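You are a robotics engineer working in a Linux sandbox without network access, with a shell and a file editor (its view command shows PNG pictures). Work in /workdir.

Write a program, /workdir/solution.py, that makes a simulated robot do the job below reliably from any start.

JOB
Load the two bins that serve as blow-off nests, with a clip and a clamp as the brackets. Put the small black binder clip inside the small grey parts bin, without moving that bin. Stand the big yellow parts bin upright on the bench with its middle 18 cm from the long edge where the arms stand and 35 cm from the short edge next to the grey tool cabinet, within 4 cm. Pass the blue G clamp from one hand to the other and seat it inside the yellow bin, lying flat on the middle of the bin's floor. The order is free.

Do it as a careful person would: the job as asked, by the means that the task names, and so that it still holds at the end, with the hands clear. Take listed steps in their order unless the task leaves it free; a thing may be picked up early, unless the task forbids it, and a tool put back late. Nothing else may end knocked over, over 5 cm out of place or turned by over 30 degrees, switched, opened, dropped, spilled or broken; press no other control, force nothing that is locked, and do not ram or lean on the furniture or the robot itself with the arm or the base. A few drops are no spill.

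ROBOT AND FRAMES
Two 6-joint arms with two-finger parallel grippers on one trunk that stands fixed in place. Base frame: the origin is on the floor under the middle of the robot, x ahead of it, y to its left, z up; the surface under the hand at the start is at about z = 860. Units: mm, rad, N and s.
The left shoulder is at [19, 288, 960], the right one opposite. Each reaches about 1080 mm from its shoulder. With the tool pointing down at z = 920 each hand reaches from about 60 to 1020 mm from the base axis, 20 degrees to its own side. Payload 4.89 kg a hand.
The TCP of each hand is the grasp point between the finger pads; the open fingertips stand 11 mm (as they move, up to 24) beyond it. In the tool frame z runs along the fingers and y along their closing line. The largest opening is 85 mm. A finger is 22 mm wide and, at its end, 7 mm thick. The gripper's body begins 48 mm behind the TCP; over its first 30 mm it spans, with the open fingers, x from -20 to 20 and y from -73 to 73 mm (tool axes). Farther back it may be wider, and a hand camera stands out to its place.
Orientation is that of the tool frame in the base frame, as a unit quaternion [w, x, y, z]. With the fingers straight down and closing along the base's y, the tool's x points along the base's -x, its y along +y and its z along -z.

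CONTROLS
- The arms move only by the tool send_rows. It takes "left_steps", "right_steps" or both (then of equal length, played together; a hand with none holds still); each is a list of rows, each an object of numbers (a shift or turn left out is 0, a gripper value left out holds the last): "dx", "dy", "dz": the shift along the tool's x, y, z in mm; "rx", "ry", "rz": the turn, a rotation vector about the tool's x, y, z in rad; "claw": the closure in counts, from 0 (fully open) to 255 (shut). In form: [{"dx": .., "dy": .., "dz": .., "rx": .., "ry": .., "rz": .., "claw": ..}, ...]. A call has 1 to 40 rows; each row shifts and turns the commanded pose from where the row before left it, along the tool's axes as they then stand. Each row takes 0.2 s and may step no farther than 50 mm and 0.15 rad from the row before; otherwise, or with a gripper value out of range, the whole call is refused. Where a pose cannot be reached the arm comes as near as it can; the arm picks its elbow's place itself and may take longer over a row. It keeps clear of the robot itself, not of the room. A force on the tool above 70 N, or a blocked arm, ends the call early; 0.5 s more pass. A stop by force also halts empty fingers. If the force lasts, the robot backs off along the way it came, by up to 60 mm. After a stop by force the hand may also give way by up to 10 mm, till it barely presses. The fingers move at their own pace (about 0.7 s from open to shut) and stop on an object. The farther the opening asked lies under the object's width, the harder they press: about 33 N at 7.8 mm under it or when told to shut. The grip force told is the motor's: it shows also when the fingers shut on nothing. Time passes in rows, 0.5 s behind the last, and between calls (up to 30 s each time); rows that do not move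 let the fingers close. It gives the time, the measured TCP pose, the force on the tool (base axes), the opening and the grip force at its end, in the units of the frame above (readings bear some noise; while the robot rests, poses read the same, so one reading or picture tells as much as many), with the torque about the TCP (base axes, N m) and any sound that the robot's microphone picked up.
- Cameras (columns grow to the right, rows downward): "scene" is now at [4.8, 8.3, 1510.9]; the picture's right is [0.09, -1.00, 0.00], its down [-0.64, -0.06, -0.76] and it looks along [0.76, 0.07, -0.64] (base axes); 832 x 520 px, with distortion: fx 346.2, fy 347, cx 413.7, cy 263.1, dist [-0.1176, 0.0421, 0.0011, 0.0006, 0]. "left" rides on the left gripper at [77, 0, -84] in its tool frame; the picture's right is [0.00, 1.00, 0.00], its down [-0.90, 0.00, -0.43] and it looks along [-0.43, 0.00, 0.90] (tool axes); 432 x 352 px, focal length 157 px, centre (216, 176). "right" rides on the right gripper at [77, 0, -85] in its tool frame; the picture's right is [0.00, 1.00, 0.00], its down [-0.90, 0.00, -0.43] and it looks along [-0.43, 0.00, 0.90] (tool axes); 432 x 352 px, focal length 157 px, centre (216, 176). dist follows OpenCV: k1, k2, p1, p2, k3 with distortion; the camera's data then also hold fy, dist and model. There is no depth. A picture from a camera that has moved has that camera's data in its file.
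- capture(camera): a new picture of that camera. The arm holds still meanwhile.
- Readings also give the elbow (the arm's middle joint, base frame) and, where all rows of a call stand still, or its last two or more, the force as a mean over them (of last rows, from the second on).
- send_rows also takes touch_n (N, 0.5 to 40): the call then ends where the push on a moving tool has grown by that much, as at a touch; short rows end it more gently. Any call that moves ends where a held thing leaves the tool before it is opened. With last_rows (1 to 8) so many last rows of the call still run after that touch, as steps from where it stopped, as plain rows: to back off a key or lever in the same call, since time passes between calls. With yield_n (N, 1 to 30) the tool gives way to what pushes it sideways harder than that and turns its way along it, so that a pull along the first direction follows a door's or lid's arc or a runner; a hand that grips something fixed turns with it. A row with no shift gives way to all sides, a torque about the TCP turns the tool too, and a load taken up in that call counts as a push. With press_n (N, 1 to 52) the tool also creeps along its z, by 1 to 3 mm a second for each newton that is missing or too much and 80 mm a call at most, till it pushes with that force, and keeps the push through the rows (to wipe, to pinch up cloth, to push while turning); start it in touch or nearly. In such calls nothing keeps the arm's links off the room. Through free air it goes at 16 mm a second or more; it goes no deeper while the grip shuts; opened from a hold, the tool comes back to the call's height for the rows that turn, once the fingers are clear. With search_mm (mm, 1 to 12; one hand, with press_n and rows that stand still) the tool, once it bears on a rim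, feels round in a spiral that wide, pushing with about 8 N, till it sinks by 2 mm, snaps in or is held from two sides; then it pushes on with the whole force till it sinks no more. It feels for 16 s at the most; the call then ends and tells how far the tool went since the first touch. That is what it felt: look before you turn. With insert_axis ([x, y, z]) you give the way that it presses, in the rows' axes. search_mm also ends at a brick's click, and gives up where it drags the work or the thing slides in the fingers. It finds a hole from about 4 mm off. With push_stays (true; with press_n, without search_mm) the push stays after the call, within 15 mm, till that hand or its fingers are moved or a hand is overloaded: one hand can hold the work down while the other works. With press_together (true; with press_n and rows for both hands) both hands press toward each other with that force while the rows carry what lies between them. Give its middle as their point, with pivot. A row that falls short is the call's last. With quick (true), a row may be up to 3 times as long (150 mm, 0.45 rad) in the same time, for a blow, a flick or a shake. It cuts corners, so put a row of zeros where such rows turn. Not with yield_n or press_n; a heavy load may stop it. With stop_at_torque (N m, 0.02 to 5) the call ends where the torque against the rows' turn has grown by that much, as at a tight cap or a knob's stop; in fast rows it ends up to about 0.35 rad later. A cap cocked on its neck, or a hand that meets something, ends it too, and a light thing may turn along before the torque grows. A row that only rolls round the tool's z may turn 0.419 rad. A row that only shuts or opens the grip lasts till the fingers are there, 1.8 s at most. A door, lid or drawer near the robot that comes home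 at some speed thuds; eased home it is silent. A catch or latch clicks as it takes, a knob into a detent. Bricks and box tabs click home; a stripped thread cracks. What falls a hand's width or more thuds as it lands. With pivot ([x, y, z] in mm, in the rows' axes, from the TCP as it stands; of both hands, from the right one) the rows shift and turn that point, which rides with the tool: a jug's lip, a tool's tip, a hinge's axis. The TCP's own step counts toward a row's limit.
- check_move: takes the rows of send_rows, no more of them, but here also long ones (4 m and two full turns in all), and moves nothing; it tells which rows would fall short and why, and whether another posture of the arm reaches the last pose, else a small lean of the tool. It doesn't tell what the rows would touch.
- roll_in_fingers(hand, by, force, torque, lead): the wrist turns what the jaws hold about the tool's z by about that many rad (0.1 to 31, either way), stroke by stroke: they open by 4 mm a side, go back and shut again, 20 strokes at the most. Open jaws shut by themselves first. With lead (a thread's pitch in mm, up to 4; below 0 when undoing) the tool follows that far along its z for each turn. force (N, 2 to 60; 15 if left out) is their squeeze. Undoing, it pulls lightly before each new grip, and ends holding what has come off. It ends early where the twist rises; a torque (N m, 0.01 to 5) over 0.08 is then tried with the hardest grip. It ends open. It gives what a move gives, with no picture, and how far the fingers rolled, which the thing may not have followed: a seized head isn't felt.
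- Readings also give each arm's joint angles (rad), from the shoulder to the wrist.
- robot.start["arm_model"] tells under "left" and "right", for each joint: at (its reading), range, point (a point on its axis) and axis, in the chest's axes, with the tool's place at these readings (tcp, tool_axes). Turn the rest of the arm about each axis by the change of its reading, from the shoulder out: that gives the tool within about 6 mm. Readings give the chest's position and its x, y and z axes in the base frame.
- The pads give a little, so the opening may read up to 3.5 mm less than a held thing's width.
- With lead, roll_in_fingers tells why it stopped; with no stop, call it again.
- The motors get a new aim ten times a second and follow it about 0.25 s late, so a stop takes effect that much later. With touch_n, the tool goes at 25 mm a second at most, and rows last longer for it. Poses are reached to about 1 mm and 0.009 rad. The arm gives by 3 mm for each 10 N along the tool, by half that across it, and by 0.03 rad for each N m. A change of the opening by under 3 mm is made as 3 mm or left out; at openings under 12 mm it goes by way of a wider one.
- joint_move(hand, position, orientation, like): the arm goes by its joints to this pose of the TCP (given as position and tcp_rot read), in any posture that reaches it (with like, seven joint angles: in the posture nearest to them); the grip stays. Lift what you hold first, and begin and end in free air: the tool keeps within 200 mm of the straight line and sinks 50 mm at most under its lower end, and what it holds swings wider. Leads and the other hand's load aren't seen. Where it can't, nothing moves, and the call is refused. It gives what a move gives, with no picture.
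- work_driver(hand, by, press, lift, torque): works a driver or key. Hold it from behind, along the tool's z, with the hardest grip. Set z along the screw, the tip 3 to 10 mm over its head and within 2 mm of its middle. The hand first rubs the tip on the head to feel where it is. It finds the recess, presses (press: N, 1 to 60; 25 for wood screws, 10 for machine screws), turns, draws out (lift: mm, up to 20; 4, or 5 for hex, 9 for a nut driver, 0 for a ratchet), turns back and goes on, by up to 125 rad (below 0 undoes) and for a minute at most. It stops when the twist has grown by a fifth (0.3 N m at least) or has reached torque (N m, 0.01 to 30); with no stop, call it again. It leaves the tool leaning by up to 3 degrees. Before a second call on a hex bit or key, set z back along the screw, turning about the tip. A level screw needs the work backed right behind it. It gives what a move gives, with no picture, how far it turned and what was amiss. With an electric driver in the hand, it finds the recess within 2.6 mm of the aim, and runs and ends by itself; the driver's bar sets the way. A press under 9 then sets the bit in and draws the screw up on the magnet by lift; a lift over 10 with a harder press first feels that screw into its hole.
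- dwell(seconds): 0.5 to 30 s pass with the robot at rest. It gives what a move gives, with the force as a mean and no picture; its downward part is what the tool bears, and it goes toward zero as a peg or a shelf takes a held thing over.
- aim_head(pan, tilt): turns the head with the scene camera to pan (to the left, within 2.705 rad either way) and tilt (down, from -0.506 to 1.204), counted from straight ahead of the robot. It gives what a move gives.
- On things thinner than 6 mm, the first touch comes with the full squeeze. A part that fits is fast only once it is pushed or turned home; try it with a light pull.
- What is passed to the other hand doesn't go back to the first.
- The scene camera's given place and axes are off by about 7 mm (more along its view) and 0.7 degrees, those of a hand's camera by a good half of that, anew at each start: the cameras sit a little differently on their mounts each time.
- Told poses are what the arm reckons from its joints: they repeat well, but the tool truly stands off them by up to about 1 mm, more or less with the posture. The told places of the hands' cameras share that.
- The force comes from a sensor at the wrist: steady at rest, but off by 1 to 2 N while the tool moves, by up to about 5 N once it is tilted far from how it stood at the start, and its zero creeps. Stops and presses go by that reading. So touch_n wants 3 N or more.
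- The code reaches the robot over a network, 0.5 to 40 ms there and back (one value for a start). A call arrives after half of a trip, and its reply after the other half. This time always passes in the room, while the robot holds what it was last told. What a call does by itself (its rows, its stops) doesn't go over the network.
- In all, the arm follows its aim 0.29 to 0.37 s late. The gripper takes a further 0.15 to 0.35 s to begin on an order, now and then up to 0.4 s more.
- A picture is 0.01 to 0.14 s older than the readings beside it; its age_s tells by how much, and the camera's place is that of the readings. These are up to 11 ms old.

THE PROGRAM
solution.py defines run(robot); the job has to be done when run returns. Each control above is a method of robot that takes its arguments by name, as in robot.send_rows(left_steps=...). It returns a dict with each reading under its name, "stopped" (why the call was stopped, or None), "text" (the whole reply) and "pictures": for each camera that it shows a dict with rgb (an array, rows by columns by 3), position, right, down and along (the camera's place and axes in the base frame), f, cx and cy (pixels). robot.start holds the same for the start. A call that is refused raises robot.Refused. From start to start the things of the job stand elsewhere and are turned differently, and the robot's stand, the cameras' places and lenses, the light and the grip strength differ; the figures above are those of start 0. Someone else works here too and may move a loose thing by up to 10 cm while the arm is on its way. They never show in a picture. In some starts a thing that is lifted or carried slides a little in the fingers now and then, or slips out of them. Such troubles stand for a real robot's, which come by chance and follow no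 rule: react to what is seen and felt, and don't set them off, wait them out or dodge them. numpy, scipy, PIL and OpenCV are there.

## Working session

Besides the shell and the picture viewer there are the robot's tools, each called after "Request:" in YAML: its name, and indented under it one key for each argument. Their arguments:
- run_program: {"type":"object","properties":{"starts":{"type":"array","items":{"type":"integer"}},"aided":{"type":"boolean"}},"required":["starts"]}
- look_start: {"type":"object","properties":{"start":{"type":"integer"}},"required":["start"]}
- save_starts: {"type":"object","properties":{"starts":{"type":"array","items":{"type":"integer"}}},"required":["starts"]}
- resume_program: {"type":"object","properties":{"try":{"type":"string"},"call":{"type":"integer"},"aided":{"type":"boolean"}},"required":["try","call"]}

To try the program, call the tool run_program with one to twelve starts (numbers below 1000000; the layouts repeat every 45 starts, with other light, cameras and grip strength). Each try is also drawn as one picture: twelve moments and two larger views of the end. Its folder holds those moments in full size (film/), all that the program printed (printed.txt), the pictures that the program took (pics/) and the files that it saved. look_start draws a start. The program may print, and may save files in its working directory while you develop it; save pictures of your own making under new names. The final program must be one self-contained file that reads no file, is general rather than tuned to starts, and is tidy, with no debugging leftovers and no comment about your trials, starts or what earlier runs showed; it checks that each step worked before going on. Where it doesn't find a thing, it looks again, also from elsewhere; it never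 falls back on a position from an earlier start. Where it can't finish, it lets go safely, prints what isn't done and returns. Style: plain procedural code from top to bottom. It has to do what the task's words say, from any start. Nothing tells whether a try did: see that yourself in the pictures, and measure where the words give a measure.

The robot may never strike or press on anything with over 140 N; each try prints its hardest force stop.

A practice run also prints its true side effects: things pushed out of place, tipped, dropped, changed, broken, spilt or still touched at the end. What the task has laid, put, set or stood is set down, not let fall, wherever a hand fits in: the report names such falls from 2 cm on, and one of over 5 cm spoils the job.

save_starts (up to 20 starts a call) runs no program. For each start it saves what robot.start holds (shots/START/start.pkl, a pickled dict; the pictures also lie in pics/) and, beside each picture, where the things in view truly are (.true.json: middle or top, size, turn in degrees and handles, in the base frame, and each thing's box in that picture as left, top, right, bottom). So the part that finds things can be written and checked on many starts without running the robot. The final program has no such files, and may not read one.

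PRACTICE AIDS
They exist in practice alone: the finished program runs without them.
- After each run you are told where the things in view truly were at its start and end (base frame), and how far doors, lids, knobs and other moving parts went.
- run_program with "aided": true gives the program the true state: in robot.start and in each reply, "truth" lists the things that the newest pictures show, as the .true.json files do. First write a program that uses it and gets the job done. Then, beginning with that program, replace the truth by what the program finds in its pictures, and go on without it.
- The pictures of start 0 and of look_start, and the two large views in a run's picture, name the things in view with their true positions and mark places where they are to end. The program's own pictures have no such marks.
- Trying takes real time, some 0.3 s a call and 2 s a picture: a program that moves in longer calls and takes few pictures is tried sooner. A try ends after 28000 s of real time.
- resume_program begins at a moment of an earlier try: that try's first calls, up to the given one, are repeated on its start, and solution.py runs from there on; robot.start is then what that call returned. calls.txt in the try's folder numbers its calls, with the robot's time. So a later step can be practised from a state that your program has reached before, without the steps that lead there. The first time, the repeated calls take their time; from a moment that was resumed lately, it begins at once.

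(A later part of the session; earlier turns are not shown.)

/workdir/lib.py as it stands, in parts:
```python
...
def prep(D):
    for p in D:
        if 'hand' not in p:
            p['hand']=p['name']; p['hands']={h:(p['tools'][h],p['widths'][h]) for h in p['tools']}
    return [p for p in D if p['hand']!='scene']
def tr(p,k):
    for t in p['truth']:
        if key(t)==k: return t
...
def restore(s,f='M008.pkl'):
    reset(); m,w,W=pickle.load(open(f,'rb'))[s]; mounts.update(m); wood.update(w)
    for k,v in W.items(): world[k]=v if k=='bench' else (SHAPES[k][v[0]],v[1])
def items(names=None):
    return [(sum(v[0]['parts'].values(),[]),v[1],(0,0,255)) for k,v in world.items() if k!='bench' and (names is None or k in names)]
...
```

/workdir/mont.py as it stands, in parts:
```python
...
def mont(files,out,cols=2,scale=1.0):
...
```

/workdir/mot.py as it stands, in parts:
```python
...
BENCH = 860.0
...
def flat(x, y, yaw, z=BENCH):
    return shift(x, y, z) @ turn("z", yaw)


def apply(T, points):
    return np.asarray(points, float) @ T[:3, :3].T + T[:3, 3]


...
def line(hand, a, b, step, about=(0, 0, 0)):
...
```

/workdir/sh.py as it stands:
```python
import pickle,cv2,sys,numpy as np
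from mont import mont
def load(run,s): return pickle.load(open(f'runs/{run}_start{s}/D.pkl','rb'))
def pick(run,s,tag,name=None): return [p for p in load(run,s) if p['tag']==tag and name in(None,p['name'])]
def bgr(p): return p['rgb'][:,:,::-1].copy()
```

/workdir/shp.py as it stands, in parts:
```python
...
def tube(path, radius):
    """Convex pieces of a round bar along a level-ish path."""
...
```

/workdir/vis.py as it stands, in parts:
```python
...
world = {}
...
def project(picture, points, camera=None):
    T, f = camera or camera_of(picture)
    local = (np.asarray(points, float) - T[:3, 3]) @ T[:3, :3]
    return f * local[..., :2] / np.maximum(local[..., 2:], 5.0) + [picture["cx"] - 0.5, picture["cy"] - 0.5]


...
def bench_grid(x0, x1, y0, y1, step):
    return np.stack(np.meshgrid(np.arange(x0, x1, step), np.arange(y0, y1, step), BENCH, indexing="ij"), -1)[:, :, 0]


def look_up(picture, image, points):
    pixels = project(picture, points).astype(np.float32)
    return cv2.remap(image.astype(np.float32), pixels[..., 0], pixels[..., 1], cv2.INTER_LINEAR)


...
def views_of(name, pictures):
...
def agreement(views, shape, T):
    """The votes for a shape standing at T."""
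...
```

```bash
cd /workdir && cat exp.py e2.py t3.py lib.py clear.py
```

```text
import pickle
def truth(robot,name,cams,size=None):
    for cam in cams:
        for t in robot.capture(camera=cam)['truth']:
            if t['name']==name and (size is None or 'size' in t and t['size'][0]==size): return t
def tpose(t): return flat(t['centre'][0],t['centre'][1],t['yaw'])
def rep(tag,hand,target=None):
    T=tool(hand); e=''
    if target is not None:
        D=inv(target)@T; e='err %s %.1f'%(np.round(D[:3,3],1),np.degrees(Rotation.from_matrix(D[:3,:3]).magnitude()))
    print(tag,hand[0],e,'w',width(hand),'F',now[hand+'_wrist_force'],'j6',now[hand+'_joint angles'][-1],(now['stopped'] or '')[:70])
def go(robot,tag,hand,T,**k):
    ok=move(robot,hand,T,**k)
    D=inv(T)@tool(hand)
    if not ok or np.linalg.norm(D[:3,3])>2.5 or Rotation.from_matrix(D[:3,:3]).magnitude()>0.03: rep(tag,hand,T)
    return ok
def show(tag,t): print(tag,t and (t['centre'],t['yaw'],t['tilt'],t['foot_top_z']))
def at_height(T,z): return shift(z=z-T[2,3])@T
LOG=[]
def snap(robot,tag,cams):
    T=[]
    for c in cams:
        r=robot.capture(camera=c); p=r['pictures'][c]; p['name']=c; p['tag']=tag; p['truth']=r['truth']
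        p['tools']={h:tool(h) for h in SHOULDER}; p['widths']={h:width(h) for h in SHOULDER}; LOG.append(p); T+=r['truth']
    return T
def get(T,name,size=None):
    for t in T:
        if t['name']==name and (size is None or 'size' in t and t['size'][0]==size): return t
def odd(tag,t,X,z,tilt=0):
    if t is None: print(tag,'not seen'); return
    d=np.array(t['centre'])-apply(X,(0,0,z))
    if np.linalg.norm(d)>5 or abs(wrap(t['yaw']-heading(X)))>4 or abs(t['tilt']-tilt)>4: print(tag,'OFF',np.round(d),round(wrap(t['yaw']-heading(X))),t['tilt'])
def jl(h,T): return abs(lean_and_yaw(h,T)[1]-arm_yaw(h,T))
def run(robot):
    try: job(robot)
    except Exception as e: print('EXC',repr(e)[:200])
    pickle.dump(LOG,open('D.pkl','wb'))
def job(robot):
    now.update(robot.start)
    strip=[t for t in robot.start['truth'] if 'strip' in t['name']][0]
    goal=(strip['top'][0]+50,strip['top'][1]-500)
    for h,P in (('left',[(520,200,1130,-30),(450,480,1060,0),(560,380,1100,75),(430,330,1160,-100)]),('right',[(480,-230,1160,60),(620,-80,1130,0),(700,-200,1180,-70),(450,20,1140,-20)])):
        for x,y,z,a in P:
            go(robot,'survey',h,flat(x,y,a,z)@DOWN); snap(robot,'survey',[h])
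        go(robot,'park',h,flat(450,560 if h=='left' else -330,0,1200)@DOWN)
    T=snap(robot,'all',['scene'])+robot.start['truth']+[t for p in LOG for t in p['truth']]
    K=tpose(get(T,'binder clip')); Gy=tpose(get(T,'parts bin',100)); B=tpose(get(T,'parts bin',150))
    # clip
    for attempt in range(3):
        def sc(g):
            X=K@g; cam=apply(inv(B)@X,(85,0,0))
            return min(150,np.hypot(max(abs(cam[0])-75,0),max(abs(cam[1])-117,0)))*3-jl('right',X)
        g=max([shift(0,-16,1.5+tip(32))@turn('z',c)@DOWN for c in (90,-90)],key=sc)
        go(robot,'over','right',at_height(K@g,1100),opening=55)
        go(robot,'over1','right',at_height(K@g,1000)); snap(robot,'clip',['right'])
        go(robot,'over2','right',shift(z=40)@K@g,step=10,touch_n=5)
        t=get(snap(robot,'clip',['right']),'binder clip'); odd('clip',t,K,8)
        if t and np.linalg.norm(tpose(t)-K)>4: K=tpose(t); go(robot,'re','right',at_height(tool('right'),1100)); continue
        go(robot,'down','right',K@g,step=5,touch_n=5)
        fingers(robot,'right',0)
        if abs(width('right')-31)<3: break
        rep('clip grip','right'); fingers(robot,'right',55); go(robot,'re','right',at_height(tool('right'),1100))
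        K=tpose(get(snap(robot,'clip',['right','scene']),'binder clip'))
    go(robot,'lift','right',shift(z=160)@K@g,step=25)
    odd('clip up',get(snap(robot,'clip held',['right']),'binder clip'),shift(z=160)@K,8)
    P=max([Gy@shift(0,-6,2.5)@turn('z',c)@shift(0,4,0) for c in (90,-90)],key=lambda X:(X@g)[:2,0]@[-1,0.6])
    go(robot,'carry','right',shift(z=160)@P@g,step=30)
    odd('clip over',get(snap(robot,'grey',['right']),'binder clip'),shift(z=160)@P,8)
    go(robot,'lower','right',shift(z=90)@P@g,step=20); snap(robot,'grey',['right'])
    go(robot,'lower','right',P@g,step=5,touch_n=5)
    fingers(robot,'right',42)
    go(robot,'up','right',shift(z=160)@P@g,step=20)
    T=snap(robot,'clip in',['right']); odd('clip in',get(T,'binder clip'),P,8); odd('grey',get(T,'parts bin',100),Gy,37)
    # yellow bin
    G=flat(*goal,0)
    for attempt in range(3):
        g=min([shift(s*73.5,0,125-26+tip(2))@turn('z',c)@DOWN for s in (1,-1) for c in (90,-90)],key=lambda g:max(jl('right',X@g) for X in (B,G)))
        go(robot,'over','right',at_height(B@g,1150),opening=40); snap(robot,'bin',['right'])
        go(robot,'over2','right',shift(z=45)@B@g,step=20)
        t=get(snap(robot,'bin',['right']),'parts bin',150); odd('bin',t,B,62)
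        if np.linalg.norm(tpose(t)-B)>4: B=tpose(t); continue
        go(robot,'down','right',B@g,step=10,touch_n=8)
        fingers(robot,'right',0)
        if abs(width('right')-3)<2: break
        rep('bin grip','right'); fingers(robot,'right',40); go(robot,'re','right',at_height(tool('right'),1100))
        B=tpose(get(snap(robot,'bin',['right','scene']),'parts bin',150))
    about=inv(g)[:3,3]
    go(robot,'lift','right',shift(z=30)@B@g,step=10)
    go(robot,'carry','right',shift(z=30)@G@turn('z',heading(B))@g if jl('right',G@turn('z',heading(B))@g)<170 else shift(z=30)@G@g,step=20,about=about)
    go(robot,'turn','right',shift(z=30)@G@g,step=20,about=about)
    odd('bin held',get(snap(robot,'bin held',['right','scene']),'parts bin',150),shift(z=27)@G,62,2)
    move(robot,'right',G@g,step=4,touch_n=6)
    fingers(robot,'right',30)
    go(robot,'up','right',at_height(tool('right'),1150))
    t=get(snap(robot,'bin end',['right','scene']),'parts bin',150); odd('bin end',t,G,62); B=tpose(t)
    # stage clamp
    St=flat(goal[0]-20,goal[1]+330,-90)
    C=tpose(get(snap(robot,'clamp',['left','scene']),'g clamp'))
    for attempt in range(3):
        g=max([shift(6,12,1.5+tip(75))@turn('z',c)@DOWN for c in (0,180)],key=lambda g:-(C@g)[0,0])
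        go(robot,'over','left',shift(z=170)@C@g,opening=86); snap(robot,'clamp',['left'])
        go(robot,'over2','left',shift(z=45)@C@g)
        t=get(snap(robot,'clamp',['left']),'g clamp'); odd('clamp',t,C,13)
        if np.linalg.norm(tpose(t)-C)>4: C=tpose(t); continue
        go(robot,'down','left',C@g,step=5,touch_n=6)
        fingers(robot,'left',0)
        if abs(width('left')-76.5)<2: break
        rep('clamp grip','left'); fingers(robot,'left',86); go(robot,'re','left',at_height(tool('left'),1100))
        C=tpose(get(snap(robot,'clamp',['left','scene']),'g clamp'))
    go(robot,'lift','left',shift(z=20)@C@g,step=8)
    go(robot,'carry','left',shift(z=20)@St@g,step=20)
    go(robot,'set','left',St@g,step=4,touch_n=8)
    fingers(robot,'left',86)
    go(robot,'up','left',shift(z=120)@St@g)
    t=get(snap(robot,'staged',['left']),'g clamp'); odd('staged',t,St,13); C=tpose(t)
    a=40
    gl=shift(-3+6.6,12,11*np.sin(np.radians(a))+1)@turn('y',-a)@DOWN@shift(z=-tip(75))
    go(robot,'lean','left',C@gl@shift(z=-50))
    odd('lean',get(snap(robot,'lean',['left']),'g clamp'),C,13)
    go(robot,'down','left',C@gl,step=5,touch_n=6)
    fingers(robot,'left',0)
    H=shift(z=60)@C
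    go(robot,'lift','left',H@gl,step=8)
    gr=shift(28,39,10.7)@turn('x',12)@turn('y',12)@turn('z',180)@DOWN@shift(z=11-tip(21.5))
    go(robot,'rover','right',H@gr@shift(z=-120),opening=42)
    odd('held',get(snap(robot,'held',['right','left','scene']),'g clamp'),H,13)
    go(robot,'rnear','right',H@gr@shift(z=-35),step=15); snap(robot,'held',['right'])
    go(robot,'rin','right',H@gr,step=5,touch_n=6)
    fingers(robot,'right',0)
    fingers(robot,'left',86)
    go(robot,'lback','left',tool('left')@shift(z=-80),step=10)
    odd('passed',get(snap(robot,'passed',['right','left']),'g clamp'),H,12)
    go(robot,'lpark','left',flat(480,550,-90,1150)@DOWN)
    P=B@turn('z',-90)@shift(0,-6,2.5)@shift(0,-25,0)@turn('x',9)@shift(0,25,0)
    go(robot,'rise','right',at_height(H,1010)@gr,step=12)
    go(robot,'carry','right',at_height(P,1010)@gr,step=20)
    odd('over bin',get(snap(robot,'over bin',['right','scene']),'g clamp'),at_height(P,1010),12,9)
    go(robot,'lower','right',shift(z=15)@P@gr,step=8,touch_n=5)
    move(robot,'right',shift(z=-8)@P@gr,step=2,touch_n=6); rep('seat','right',P@gr)
    show('seated',get(snap(robot,'seated',['right']),'g clamp'))
    fingers(robot,'right',32)
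    go(robot,'out1','right',shift(z=25)@tool('right'),step=5,touch_n=5)
    go(robot,'out2','right',shift(z=150)@tool('right'),step=8,touch_n=5)
    go(robot,'look','right',B@flat(0,40,90,300)@DOWN)
    T=snap(robot,'end',['right','scene']); t=get(T,'parts bin',150); odd('bin final',t,B,62)
    c=get(T,'g clamp'); print('final',np.round(apply(inv(tpose(t)),c['centre'])),c['yaw']-t['yaw'],c['tilt'])
from lib import *
rng=np.random.default_rng(0)
def inhand(views,shape,T,tool_pose,w):
    pads=shift(*apply(tool_pose,(0,0,tip(w)-10)))@shift(*-T[:3,3])@T
    def moved(v):
        return shift(*(tool_pose[:3,[0,2]]@v[:2]))@shift(*pads[:3,3])@spin(np.radians(v[2])*tool_pose[:3,1])@spin(np.radians(v[3])*T[:3,0])@shift(*-pads[:3,3])@T
    v=np.zeros(4)
    for steps in ((6,6,10,10),(-3,-3,-5,-5),(1,1,2,2)):
        d,sc=climb(lambda u:agreement(views,shape,moved(v+u)),steps,0.08); v=v+d
    return moved(v),v,sc
gl=shift(-3+6.6,12,11*np.sin(np.radians(40))+1)@turn('y',-40)@DOWN@shift(z=-tip(75))
gr=shift(28,39,10.7)@turn('x',12)@turn('y',12)@turn('z',180)@DOWN@shift(z=11-tip(21.5))
for s in (0,2,3,5,7,8):
    restore(s); D=prep(load('008',s)); shape=SHAPES['clamp'][0]
    held=[p for p in D if p['tag']=='held']; ps=[p for p in D if p['tag']=='passed']; ob=[p for p in D if p['tag']=='over bin']
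    for name,pics,h,g in (('held R',held[:1],'left',gl),('held RL',held[:2],'left',gl),('pass R',ps[:1],'right',gr),('pass RL',ps,'right',gr),('over',ob,'right',gr)):
        views=views_of('clamp',pics); X=pics[0]['tools'][h]; T0=X@inv(g); t=tr(pics[0],'clamp'); o=[];t0=time.time()
        for k in range(3):
            P=X@shift(rng.normal()*4,0,rng.normal()*3+10)@turn('y',rng.normal()*10)@shift(z=-10)@inv(X)@T0@shift(0,39,11)@turn('x',rng.normal()*8)@shift(0,-39,-11) if k else T0
            T,v,sc=inhand(views,shape,P,X,pics[0]['widths'][h])
            Dl=inv(T0)@T
            o.append('%s %s %d'%(np.round(apply(T,(0,0,13.5))-t['centre']).astype(int),np.round(Rotation.from_matrix(Dl[:3,:3]).as_rotvec(degrees=True)[:2]).astype(int),sc))
        if s in(0,3,7): print(s,name,'tilt',t['tilt'],' | '.join(o),'q%.2f'%quality(views,shape,T),round(time.time()-t0,1))
exec(open('mot.py').read()+open('shp.py').read()+open('vis.py').read())
from sh import *
import time
def tp(t):
    T=flat(t['centre'][0],t['centre'][1],t['yaw'])
    return T@shift(0,-13.5,0) if 'clip' in t['name'] else T
def key(t): return {'binder clip':'clip','g clamp':'clamp'}.get(t['name']) or (t['name']=='parts bin' and ('yellow bin' if t['size'][0]==150 else 'grey bin'))
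def prep(D):
    for p in D:
        if 'hand' not in p:
            p['hand']=p['name']; p['hands']={h:(p['tools'][h],p['widths'][h]) for h in p['tools']}
    return [p for p in D if p['hand']!='scene']
def tr(p,k):
    for t in p['truth']:
        if key(t)==k: return t
def err(k,t):
    D=inv(tp(t))@world[k][1]
    return '%s v%d d(%.1f,%.1f) a%.1f'%(k[:4],[i for i,s in enumerate(SHAPES[k]) if s is world[k][0]][0],D[0,3],D[1,3],heading(D))
def reset():
    world.clear(); wood.clear()
    for h in mounts: mounts[h]=np.zeros(7)
def draw(p,items,z=2):
    im=cv2.resize(bgr(p),None,fx=z,fy=z,interpolation=cv2.INTER_CUBIC)
    for pieces,T,col in items:
        m,w=outline(p,pieces,T,None,z); M=np.zeros(im.shape[:2],np.uint8); M[w]=m
        cv2.drawContours(im,cv2.findContours(M,cv2.RETR_LIST,cv2.CHAIN_APPROX_NONE)[0],-1,col,1)
    return im
def restore(s,f='M008.pkl'):
    reset(); m,w,W=pickle.load(open(f,'rb'))[s]; mounts.update(m); wood.update(w)
    for k,v in W.items(): world[k]=v if k=='bench' else (SHAPES[k][v[0]],v[1])
def items(names=None):
    return [(sum(v[0]['parts'].values(),[]),v[1],(0,0,255)) for k,v in world.items() if k!='bench' and (names is None or k in names)]
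def vm(v): return cv2.cvtColor(((v+1)*127).astype('uint8'),cv2.COLOR_GRAY2BGR)
import numpy as np
from scipy.spatial.transform import Rotation as Rot
from scipy.spatial import cKDTree
def E(s,a): return Rot.from_euler(s,a,degrees=True).as_matrix()
DOWN=np.diag([-1.,1,-1])
def tip(w): return 11+np.sqrt(57.5**2-(37-(85.3-w)/2)**2)-44
def box(x0,x1,y0,y1,z0,z1,s=3):
    g=np.stack(np.meshgrid(*[np.linspace(a,b,int(abs(b-a)/s)+2) for a,b in((x0,x1),(y0,y1),(z0,z1))],indexing='ij'),-1)
    return g.reshape(-1,3)
def grip(w):
    t=tip(w);P={}
    kn=62+11*min(1,(w/60))**.8
    for s in(1,-1):
        P['pad%d'%s]=box(-11,11,s*w/2,s*(w/2+7),t,t-38,1.5)
        L=[]
        for k in np.linspace(0,1,20):
            z=(t-44)*(1-k)+(-68)*k; yo=(w/2+30)*(1-k)+kn*k; yi=(w/2)*(1-k)+8*k
            L.append(box(-14-6*min(1,2*k),14+6*min(1,2*k),s*yi,s*yo,z,z))
        L.append(box(-14,14,s*w/2,s*(w/2+20),t-34,t-44))
        L.append(box(-20,20,0,s*kn,-68,-78))
        P['link%d'%s]=np.vstack(L)
    b=box(-38,38,-42,42,-78,-200);P['body']=b[(b[:,0]/38)**2+(b[:,1]/42)**2<1.1]
    P['cam']=np.vstack([box(65,104,-17,17,-80,-115),box(35,65,-17,17,-95,-120)])
    P['box2']=box(-56,-35,-16,16,-82,-122)
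    return P
def place(P,p,R): return {k:v@R.T+p for k,v in P.items()}
def left(a,x=-3,w=75,cam=0,y=12):
    R=E('y',-a)@E('z',cam)@DOWN
    t=np.array([x+6.6,y,11*np.sin(np.radians(a))+1]); return place(grip(w),t-tip(w)*R[:,2],R)
def right(b,roll,x=28,d=11,w=21.5,cam=180):
    R=E('x',roll)@E('y',b)@E('z',cam)@DOWN
    return place(grip(w),np.array([x,39,10.7])-(tip(21.5)-d)*R[:,2],R)
def dist(A,B,n=3):
    o=[]
    for kb,vb in B.items():
        T=cKDTree(vb)
        for ka,va in A.items(): o.append((round(T.query(va,distance_upper_bound=60)[0].min(),1),ka,kb))
    return [(float(a),b,c) for a,b,c in sorted(o)[:n]]
if __name__=='__main__':
    for a in (30,35,40):
        L=left(a); print('lean',a,'lowest',{k:round(float(v[:,2].min()),1) for k,v in L.items() if k in('cam','link1','box2')})
        for b,roll in((5,12),(10,12),(10,0)):
            print('  ',b,roll,dist(L,right(b,roll,w=40),4))
    # in bin: clamp frame, anvil toward open front
    for b,tilt,off in((10,20,-7),(10,22,-6),(5,20,-7),(10,18,-10)):
        P=right(b,tilt,w=32);o={}
        for k,v in P.items():
            v=v+[0,off,2.5+6]
            m=(v[:,2]<125)&(abs(v[:,0])<117)
            side=(68.5+4.3*v[m,2]/125-abs(v[m,1])).min() if m.any() else 99
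            m=(v[:,0]>108)&(v[:,0]<122)
            fr=(v[m,2]-69).min() if m.any() else 99
            m=(v[:,0]>108)&(v[:,0]<122)&(v[:,2]<125)
            wing=(61-abs(v[m,1])).min() if m.any() else 99
            o[k]=(round(float(side)),round(float(fr)),round(float(wing)),round(float(v[:,2].min())))
        print(b,tilt,off,o)
```

```bash
cd /workdir && cat sh.py t1.py t2.py mont.py; ls runs runs/008_start0 runs/008_start0/film v; sed -n 1,60p runs/008_start0/printed.txt
```

```text
import pickle,cv2,sys,numpy as np
from mont import mont
def load(run,s): return pickle.load(open(f'runs/{run}_start{s}/D.pkl','rb'))
def pick(run,s,tag,name=None): return [p for p in load(run,s) if p['tag']==tag and name in(None,p['name'])]
def bgr(p): return p['rgb'][:,:,::-1].copy()
from lib import *
import lib
M={}
for s in (0,2,3,5,7,8):
    D=prep(load('008',s)); reset()
    S=[p for p in D if p['tag']=='survey']
    for h in('left','right'):
        calibrate([p for p in S if p['hand']==h])
    t0=time.time(); world['bench']=B=find_bench(S)
    st=[t for p in load('008',s) for t in p['truth'] if 'strip' in t['name']][0]['top']
    print('  bench',np.round(B[:2,3]-[st[0]-130,st[1]-850],1),round(heading(B),2),round(time.time()-t0,1))
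    for k in('yellow bin','grey bin','clamp','clip'):
        t0=time.time(); ok=find(k,S); t=[tr(p,k) for p in S if tr(p,k)]
        print('  ',ok and t and err(k,t[0]),DEBUG.get(k),round(time.time()-t0,1))
    M[s]=(dict(mounts),dict(wood),{k:v if k=='bench' else ([i for i,q in enumerate(SHAPES[k]) if q is v[0]][0],v[1]) for k,v in world.items()})
pickle.dump(M,open('M008.pkl','wb'))
from lib import *
for s in (0,2,3,5,7,8):
    restore(s); D=prep(load('008',s)); print('--',s)
    for p in D:
        for k in {'clip':['clip'],'grey':['grey bin'],'clip in':['grey bin'],'bin':['yellow bin'],'bin end':['yellow bin'],'clamp':['clamp'],'staged':['clamp'],'lean':['clamp'],'end':['yellow bin','clamp']}.get(p['tag'],[]):
            t0=time.time(); ok=find(k,[p]); t=tr(p,k)
            print(' ',p['tag'],'z%d'%p['tools'][p['hand']][2,3],ok and t and err(k,t),[d[0] for d in DEBUG[k]][:3],end=';')
    print()
import sys,cv2,numpy as np
def mont(files,out,cols=2,scale=1.0):
    ims=[cv2.imread(f) if isinstance(f,str) else f for f in files]
    if scale!=1: ims=[cv2.resize(i,None,fx=scale,fy=scale,interpolation=cv2.INTER_CUBIC if scale>1 else cv2.INTER_AREA) for i in ims]
    h=max(i.shape[0] for i in ims);w=max(i.shape[1] for i in ims)
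    rows=(len(ims)+cols-1)//cols
    M=np.zeros((rows*h,cols*w,3),np.uint8)
    for k,i in enumerate(ims):
        M[k//cols*h:k//cols*h+i.shape[0],k%cols*w:k%cols*w+i.shape[1]]=i
    cv2.imwrite(out,M)
if __name__=='__main__':
    mont(sys.argv[4:],sys.argv[1],int(sys.argv[2]),float(sys.argv[3]))
runs:
003_start0
004_start0
004_start1
004_start13
004_start15
004_start18
004_start2
004_start26
004_start3
004_start5
004_start6
004_start7
004_start8
005_start0
006_start0
006_start8
007_start1
008_start0
008_start2
008_start3
008_start5
008_start7
008_start8
009_start8

runs/008_start0:
D.pkl
calls.txt
film
film.png
pics
printed.txt
solution.py

runs/008_start0/film:
00_0s.png
01_19s.png
02_30s.png
03_45s.png
04_64s.png
05_82s.png
06_89s.png
07_102s.png
08_120s.png
09_133s.png
10_149s.png
11_161s.png

v:
a.png
b.png
m1.png
carry r err [76.3 51.6  0.8] 2.8 w 0.0 F [-0.4, -0.3, 0.1] j6 0.147 stopped in row 16 (right hand): the held thing left the tool; the comm
clip over OFF [ -65.   70. -146.] 1 97
clip in OFF [-65.  70.  14.] 1 97
seat r err [-1.1  0.1 -1.2] 0.2 w 20.9 F [-1.3, -0.5, -3.5] j6 -1.143 stopped in row 11 (right hand): the force on the tool changed by as mu
seated ([502.0, 5.0, 880.0], -90.0, 8, [860.0, 900.0])
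final [-5.  3. 17.] -90.0 0
```

View /workdir/start0/pics/000_scene.png

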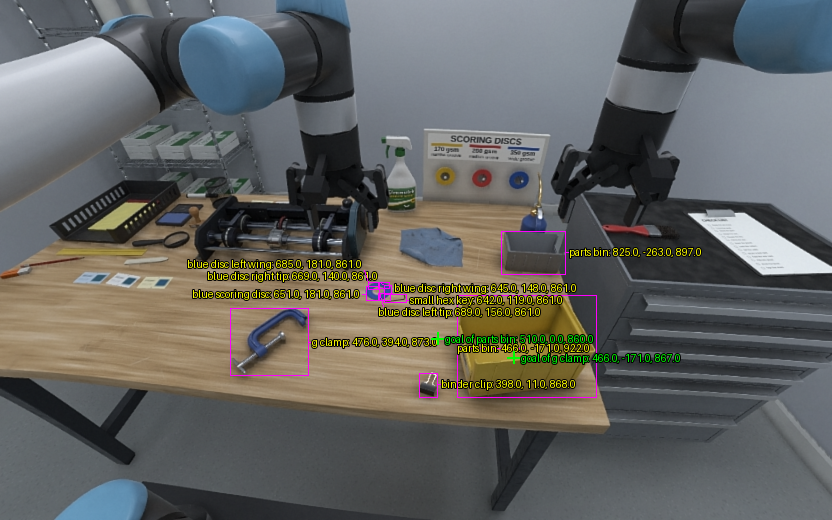

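```bash
cd /workdir && ls shots/0 shots/0/pics; python3 - <<'E'
import json,glob,numpy as np
for s in range(30):
    fs=glob.glob(f'shots/{s}/**/*scene*.true.json',recursive=True)
    if not fs: continue
    T=json.load(open(fs[0]))
    T=T if isinstance(T,list) else T.get('things',T)
    if s==0:
        for t in T: print({k:v for k,v in t.items() if k!='box'})
    st=[t for t in T if 'strip' in t['name']][0]['top']
    o=np.array([st[0]-130,st[1]-850])
    def g(n,sz=None):
        for t in T:
            if t['name']==n and (sz is None or t['size'][0]==sz): return '%4d %4d %4d'%(*(np.array(t['centre'][:2])-o),t['yaw'])
        return '      none    '
    print(s,'o',o,'|clip',g('binder clip'),'|Y',g('parts bin',150),'|G',g('parts bin',100),'|C',g('g clamp'))
E
```

```text
shots/0:
pics
start.pkl

shots/0/pics:
000_left.json
000_left.png
000_left.true.json
000_right.json
000_right.png
000_right.true.json
000_scene.json
000_scene.png
000_scene.true.json
{'name': 'binder clip', 'centre': [398.0, 11.0, 868.0], 'size': [32.0, 53.0, 17.0], 'yaw': -105.0, 'tilt': 0, 'foot_top_z': [860.0, 877.0]}
{'name': 'parts bin', 'centre': [825.0, -263.0, 897.0], 'size': [100.0, 160.0, 75.0], 'yaw': 0.0, 'tilt': 0, 'foot_top_z': [860.0, 935.0], 'handles': [[825.0, -340.0, 897.0]]}
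{'name': 'parts bin', 'centre': [466.0, -171.0, 922.0], 'size': [150.0, 235.0, 125.0], 'yaw': -169.0, 'tilt': 0, 'foot_top_z': [860.0, 985.0], 'handles': [[445.0, -59.0, 925.0]]}
{'name': 'workbench front strip', 'top': [460.0, 500.0, 860.0], 'size': [1600.0, 240.0], 'yaw': -90.0}
{'name': 'g clamp', 'centre': [476.0, 394.0, 873.0], 'size': [194.0, 99.0, 27.0], 'yaw': -35.0, 'tilt': 0, 'foot_top_z': [860.0, 887.0], 'handles': [[518.0, 411.0, 870.0]]}
{'name': 'small hex key', 'centre': [642.0, 119.0, 861.0], 'size': [57.0, 20.0, 3.0], 'yaw': -75.0, 'tilt': 0, 'foot_top_z': [860.0, 862.0]}
{'name': 'blue disc right wing', 'centre': [645.0, 148.0, 861.0], 'moves': 'turns', 'axis': [0.0, 0.0, -1.0], 'pivot': [648.0, 162.0, 861.0], 'now': -0.0, 'shut_open': [0.0, 50.0]}
{'name': 'blue scoring disc', 'centre': [651.0, 181.0, 861.0], 'size': [26.0, 60.0, 2.0], 'yaw': -50.0, 'tilt': 0, 'foot_top_z': [860.0, 862.0]}
{'name': 'blue disc right tip', 'centre': [669.0, 140.0, 861.0], 'moves': 'turns', 'axis': [0.0, 0.0, -1.0], 'pivot': [659.0, 149.0, 861.0], 'now': -0.0, 'shut_open': [0.0, 50.0]}
{'name': 'blue disc left wing', 'centre': [685.0, 181.0, 861.0], 'moves': 'turns', 'axis': [0.0, 0.0, 1.0], 'pivot': [671.0, 181.0, 861.0], 'now': -0.0, 'shut_open': [0.0, 50.0]}
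{'name': 'blue disc left tip', 'centre': [689.0, 156.0, 861.0], 'moves': 'turns', 'axis': [0.0, 0.0, 1.0], 'pivot': [682.0, 168.0, 861.0], 'now': -0.0, 'shut_open': [0.0, 50.0]}
0 o [ 330. -350.] |clip   68  361 -105 |Y  136  179 -169 |G  495   87    0 |C  146  744  -35
1 o [ 330. -400.] |clip  170  460 -128 |Y  213  210   -2 |G  420  109   31 |C  144  774  166
2 o [ 380. -300.] |clip   75  468  -66 |Y   94  262    5 |G  350   98  -31 |C  103  724  133
3 o [ 280. -350.] |clip   61  484  -66 |Y   90  139  -12 |G  455  117  161 |C  102  775   96
4 o [ 330. -350.] |clip  252  432  -48 |Y  175  206 -156 |G  418   77   76 |C  195  638 -101
5 o [ 380. -350.] |clip  179  350   44 |Y   88  116  159 |G  292   95  161 |C  137  623  -20
6 o [ 330. -350.] |clip  244  519   -4 |Y  186  129  178 |G  368   92  -87 |C  187  838  -72
7 o [ 380. -300.] |clip   98  462 -151 |Y  155  174   36 |G  495   87    0 |C  120  763   43
8 o [ 330. -400.] |clip  179  476    5 |Y  144  223  135 |G  573  171   91 |C  164  779   28
9 o [ 380. -350.] |clip  129  515   57 |Y  147  193   14 |G  413   98   63 |C  251  659 -152
10 o [ 330. -350.] |clip  217  508  -44 |Y  101  133 -176 |G  438   54  109 |C  147  704   14
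11 o [ 330. -350.] |clip  143  471 -164 |Y  105  208   82 |G  452   87 -163 |C  105  626 -106
12 o [ 330. -400.] |clip   27  616  -30 |Y  106  259   93 |G  333  118  102 |C  174  785  -48
13 o [ 330. -350.] |clip   71  285  -45 |Y  160  130  -90 |G  416   96 -139 |C  218  708  165
15 o [ 280. -350.] |clip   80  468  172 |Y  167  251  -96 |G  400   76 -109 |C  180  811   23
16 o [ 330. -300.] |clip  182  328  -38 |Y  131  169   81 |G  411  102  174 |C  110  598  -42
17 o [ 380. -350.] |clip   63  368    6 |Y   65  174   -8 |G  435   78  -64 |C  193  720  -54
18 o [ 280. -350.] |clip  217  284  160 |Y  133  123   88 |G  410   63  130 |C  158  838 -104
19 o [ 330. -300.] |clip   59  575  126 |Y  128  111  132 |G  433   69  115 |C  157  691 -172
20 o [ 330. -350.] |clip  120  557 -155 |Y  126  189 -104 |G  464   67    1 |C   94  843 -163
21 o [ 280. -350.] |clip  227  373  141 |Y  122  174  -30 |G  398  104  106 |C  155  741 -131
22 o [ 280. -350.] |clip  121  368   31 |Y  209  125    5 |G  419   78 -138 |C  201  809 -117
23 o [ 280. -300.] |clip   35  469 -135 |Y  119  109  129 |G  495   87    0 |C  148  815 -105
24 o [ 330. -350.] |clip   39  401   47 |Y  171  195   -4 |G  374   97   11 |C  176  788  -61
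25 o [ 280. -300.] |clip  242  316   10 |Y  144  112   69 |G  495   87    0 |C  117  710 -117
26 o [ 280. -350.] |clip   35  609  -36 |Y  151  203  -18 |G  382   94  140 |C   94  801  140
27 o [ 380. -350.] |clip  209  550  -54 |Y  100  125 -115 |G  495   87    0 |C   91  725  128
28 o [ 380. -350.] |clip  225  357 -149 |Y  111  187   69 |G  437   68   58 |C  184  809 -147
29 o [ 380. -400.] |clip   42  600    2 |Y  142  188 -102 |G  464  157   -7 |C  127  823  117
```

```bash
cd /workdir && cat > t4.py <<'E'
from lib import *
ims=[]
for s in (0,2,3,5,7,8):
    restore(s); D=prep(load('008',s))
    for p in D:
        if p['tag']=='clip in':
            c=project(p,world['grey bin'][1][:3,3]).astype(int); im=np.pad(bgr(p),((100,100),(100,100),(0,0)))
            ims.append(im[c[1]+30:c[1]+170,c[0]+30:c[0]+170]); print(s,p['tools']['right'][2,3])
mont(ims,'v/a.png',3,3)
E
python3 t4.py
```

```text
0 1047.9
2 1047.9
3 1047.1
5 1048.0
7 1047.4
8 1029.5
```

View /workdir/v/a.png

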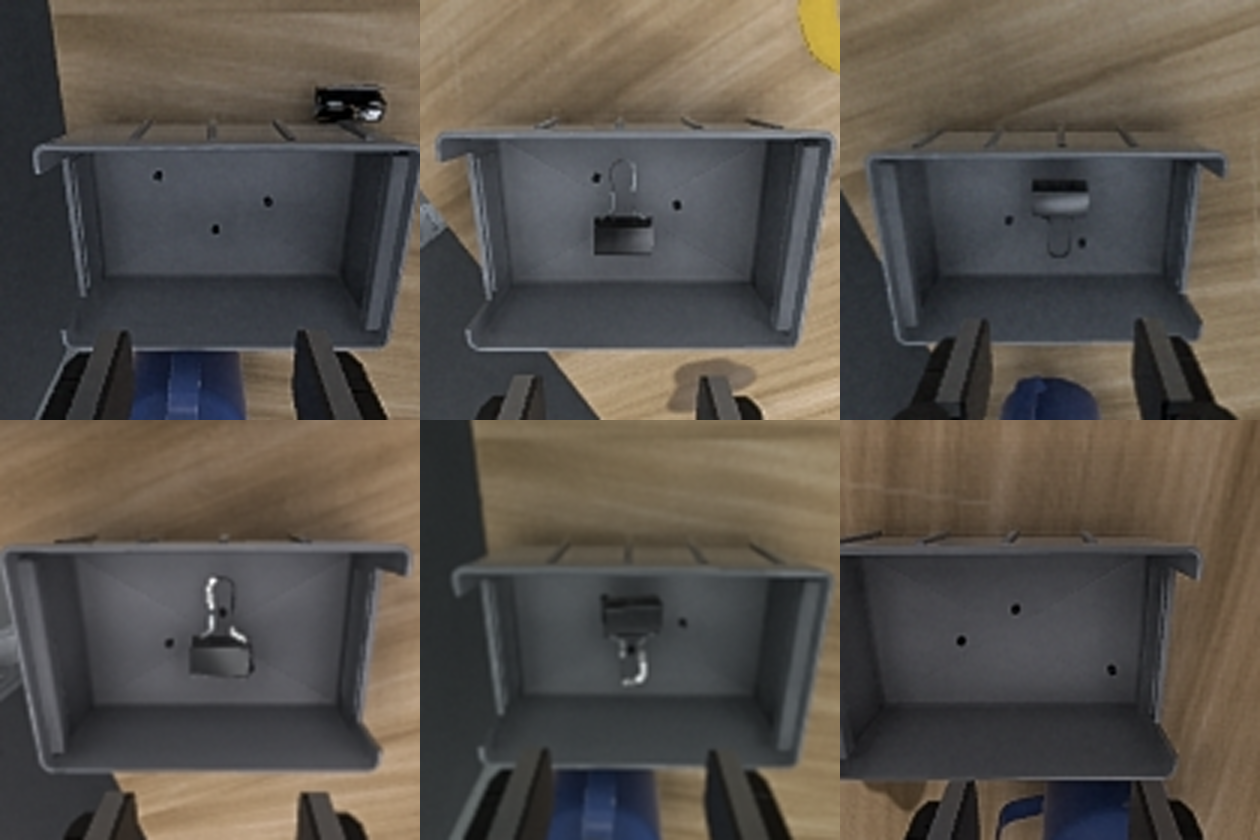

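```bash
cd /workdir
cat > t5.py <<'E'
from lib import *
names='rf xb xa ys rb endb enda b0 b1 rB a0 a1 rA rs t0 t1 zs ysc'.split()
p0=np.array([10.7,-36.5,86.5,39,29,-14,-18,-47.5,-25,13,75,85,11,5.5,-49.5,10,10.7,-20])
def shape_of(p):
    rf,xb,xa,ys,rb,endb,enda,b0,b1,rB,a0,a1,rA,rs,t0,t1,zs,ysc=p
    bend=np.radians(np.linspace(0,90,5))
    path=[(xb,endb),*zip(xb+rb-rb*np.cos(bend),ys-rb+rb*np.sin(bend)),*zip(xa-rb+rb*np.sin(bend),ys-rb+rb*np.cos(bend)),(xa,enda)]
    frame=tube([(x,y,zs+0.044*(39-y)) for x,y in path],rf)+tube([(b0,ysc,13.3),(b1,ysc,13.3)],rB)+tube([(a0,ysc,13.3),(a1,ysc,13.3)],rA)
    screw=tube([(-97,ysc,13.3),(-50,ysc,13.3)],rs)+tube([(-23,ysc,13.3),(29,ysc,13.3)],rs)+tube([(-92.5,t0,14.6),(-92.5,t1,12)],2.7)
    return {'parts':{'blue':frame,'steel':screw}}
S=[]
for s in (0,2,3,5,7,8):
    restore(s); D=prep(load('008',s))
    for p in D:
        t=tr(p,'clamp')
        if p['tag'] in('clamp','staged','lean','held','passed') and t and t['tilt']<=1:
            V=views_of('clamp',[p]); T=flat(t['centre'][0],t['centre'][1],t['yaw'],t['centre'][2]-13.4)
            a=agreement(V,shape_of(p0),T)
            if a>200: S.append([V,T,a,T.copy()])
print(len(S))
def f(p):
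    sh=shape_of(p); return np.mean([agreement(V,sh,T)/a for V,T,a,_ in S])
p=p0.copy(); best=f(p)
for st in (1,0.5,0.5,0.25):
    for i in range(len(p)):
        for d in (st,-st):
            while True:
                q=p.copy(); q[i]+=d; v=f(q)
                if v>best and abs(q[i]-p0[i])<6: p,best=q,v
                else: break
    print(round(best,4),dict(zip(names,np.round(p,2).tolist())))
E
time python3 t5.py
```

```text
60
1.0441 {'rf': 9.7, 'xb': -37.5, 'xa': 86.5, 'ys': 39.0, 'rb': 28.0, 'endb': -13.0, 'enda': -19.0, 'b0': -43.5, 'b1': -29.0, 'rB': 12.0, 'a0': 74.0, 'a1': 82.0, 'rA': 11.0, 'rs': 7.5, 't0': -49.5, 't1': 12.0, 'zs': 10.7, 'ysc': -21.0}
1.0504 {'rf': 9.7, 'xb': -37.0, 'xa': 86.5, 'ys': 38.5, 'rb': 27.0, 'endb': -19.5, 'enda': -18.5, 'b0': -43.0, 'b1': -27.5, 'rB': 12.0, 'a0': 74.0, 'a1': 81.5, 'rA': 10.5, 'rs': 7.0, 't0': -49.0, 't1': 12.0, 'zs': 10.7, 'ysc': -21.0}
1.0506 {'rf': 9.7, 'xb': -37.5, 'xa': 86.5, 'ys': 38.5, 'rb': 27.5, 'endb': -19.5, 'enda': -18.5, 'b0': -42.0, 'b1': -27.5, 'rB': 12.0, 'a0': 74.0, 'a1': 82.0, 'rA': 10.5, 'rs': 7.0, 't0': -49.0, 't1': 12.0, 'zs': 10.7, 'ysc': -21.0}
1.0525 {'rf': 9.95, 'xb': -37.5, 'xa': 86.25, 'ys': 38.25, 'rb': 27.0, 'endb': -19.75, 'enda': -18.75, 'b0': -42.0, 'b1': -27.5, 'rB': 12.0, 'a0': 74.0, 'a1': 81.75, 'rA': 10.5, 'rs': 7.0, 't0': -49.0, 't1': 11.75, 'zs': 10.7, 'ysc': -21.0}
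real	0m10.290s
user	0m8.904s
sys	0m1.546s
```

```bash
cd /workdir && python3 - <<'E'
import json,glob,numpy as np,collections
R=collections.defaultdict(list)
for s in range(30):
    fs=glob.glob(f'shots/{s}/pics/*.true.json')
    if not fs: continue
    T=sum((json.load(open(f)) for f in fs),[])
    st=[t for t in T if 'strip' in t['name']][0]['top']
    o=np.array([st[0]-130,st[1]-850]); seen=set()
    for t in T:
        if 'centre' in t and 'size' in t and t['name'] not in seen and t['name'] not in('binder clip','parts bin','g clamp'):
            seen.add(t['name']); R[t['name']].append((s,*(np.array(t['centre'][:2])-o).astype(int).tolist(),int(t['foot_top_z'][1])))
for k,v in R.items(): print(k,len(v),v[:30])
E
```

```text
Traceback (most recent call last):
  File "<stdin>", line 6, in <module>
TypeError: can only concatenate list (not "dict") to list
```

```bash
cd /workdir && python3 - <<'E'
import json,glob,numpy as np,collections
R=collections.defaultdict(list)
for s in range(30):
    fs=glob.glob(f'shots/{s}/pics/*.true.json')
    if not fs: continue
    T=sum((json.load(open(f))['things'] for f in fs),[])
    st=[t for t in T if 'strip' in t['name']][0]['top']
    o=np.array([st[0]-130,st[1]-850]); seen=set()
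    for t in T:
        if 'centre' in t and 'size' in t and t['name'] not in seen and t['name'] not in('binder clip','parts bin','g clamp'):
            seen.add(t['name']); R[t['name']].append((s,*(np.array(t['centre'][:2])-o).astype(int).tolist(),int(t['foot_top_z'][1])))
for k,v in R.items(): print(k,len(v),v[:30])
E
cat > t6.py <<'E'
from lib import *
ims=[]
for s in (0,3,8):
    restore(s); D=prep(load('008',s)); S=[p for p in D if p['tag']=='survey']
    g=apply(world['bench'],bench_grid(-50,800,-100,1100,2)-[0,0,BENCH])
    for p in (S[0],S[6]):
        im=look_up(p,bgr(p),g).astype('uint8')[::-1,::-1].copy()
        for x in range(0,800,100): cv2.line(im,(0,(798-x)//2),(600,(798-x)//2),(0,0,255),1); cv2.putText(im,str(x),(0,(798-x)//2),0,0.4,(255,255,255))
        for y in range(0,1100,100): cv2.line(im,((1098-y)//2,0),((1098-y)//2,425),(0,0,255),1); cv2.putText(im,str(y),((1098-y)//2,420),0,0.4,(255,255,255))
        ims.append(im)
mont(ims,'v/a.png',2,1)
E
python3 t6.py
```

```text
small hex key 16 [(0, 312, 469, 862), (1, 312, 469, 862), (4, 311, 469, 862), (8, 312, 469, 862), (13, 312, 469, 862), (15, 312, 469, 862), (16, 312, 469, 862), (18, 312, 469, 862), (19, 311, 469, 862), (20, 312, 469, 862), (21, 312, 469, 862), (22, 312, 469, 862), (23, 312, 469, 862), (26, 312, 469, 862), (27, 312, 469, 862), (28, 312, 469, 862)]
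blue scoring disc 16 [(0, 321, 531, 862), (1, 321, 531, 862), (4, 321, 532, 862), (8, 321, 531, 862), (13, 321, 531, 862), (15, 321, 531, 862), (16, 321, 531, 862), (18, 321, 531, 862), (19, 321, 532, 862), (20, 321, 531, 862), (21, 321, 531, 862), (22, 321, 531, 862), (23, 321, 531, 862), (26, 321, 531, 862), (27, 321, 531, 862), (28, 321, 531, 862)]
yellow scoring disc 12 [(3, 327, 230, 862), (8, 327, 230, 862), (10, 327, 230, 862), (11, 327, 230, 862), (12, 327, 230, 862), (15, 327, 230, 862), (22, 327, 230, 862), (23, 327, 230, 862), (25, 327, 230, 862), (26, 327, 230, 862), (27, 327, 230, 862), (28, 327, 230, 862)]
tommy bar 6 [(13, 365, 380, 867), (15, 365, 380, 867), (19, 365, 380, 867), (21, 365, 380, 867), (22, 365, 380, 867), (23, 365, 380, 867)]
paint brush 1 [(25, 540, -230, 977)]
```

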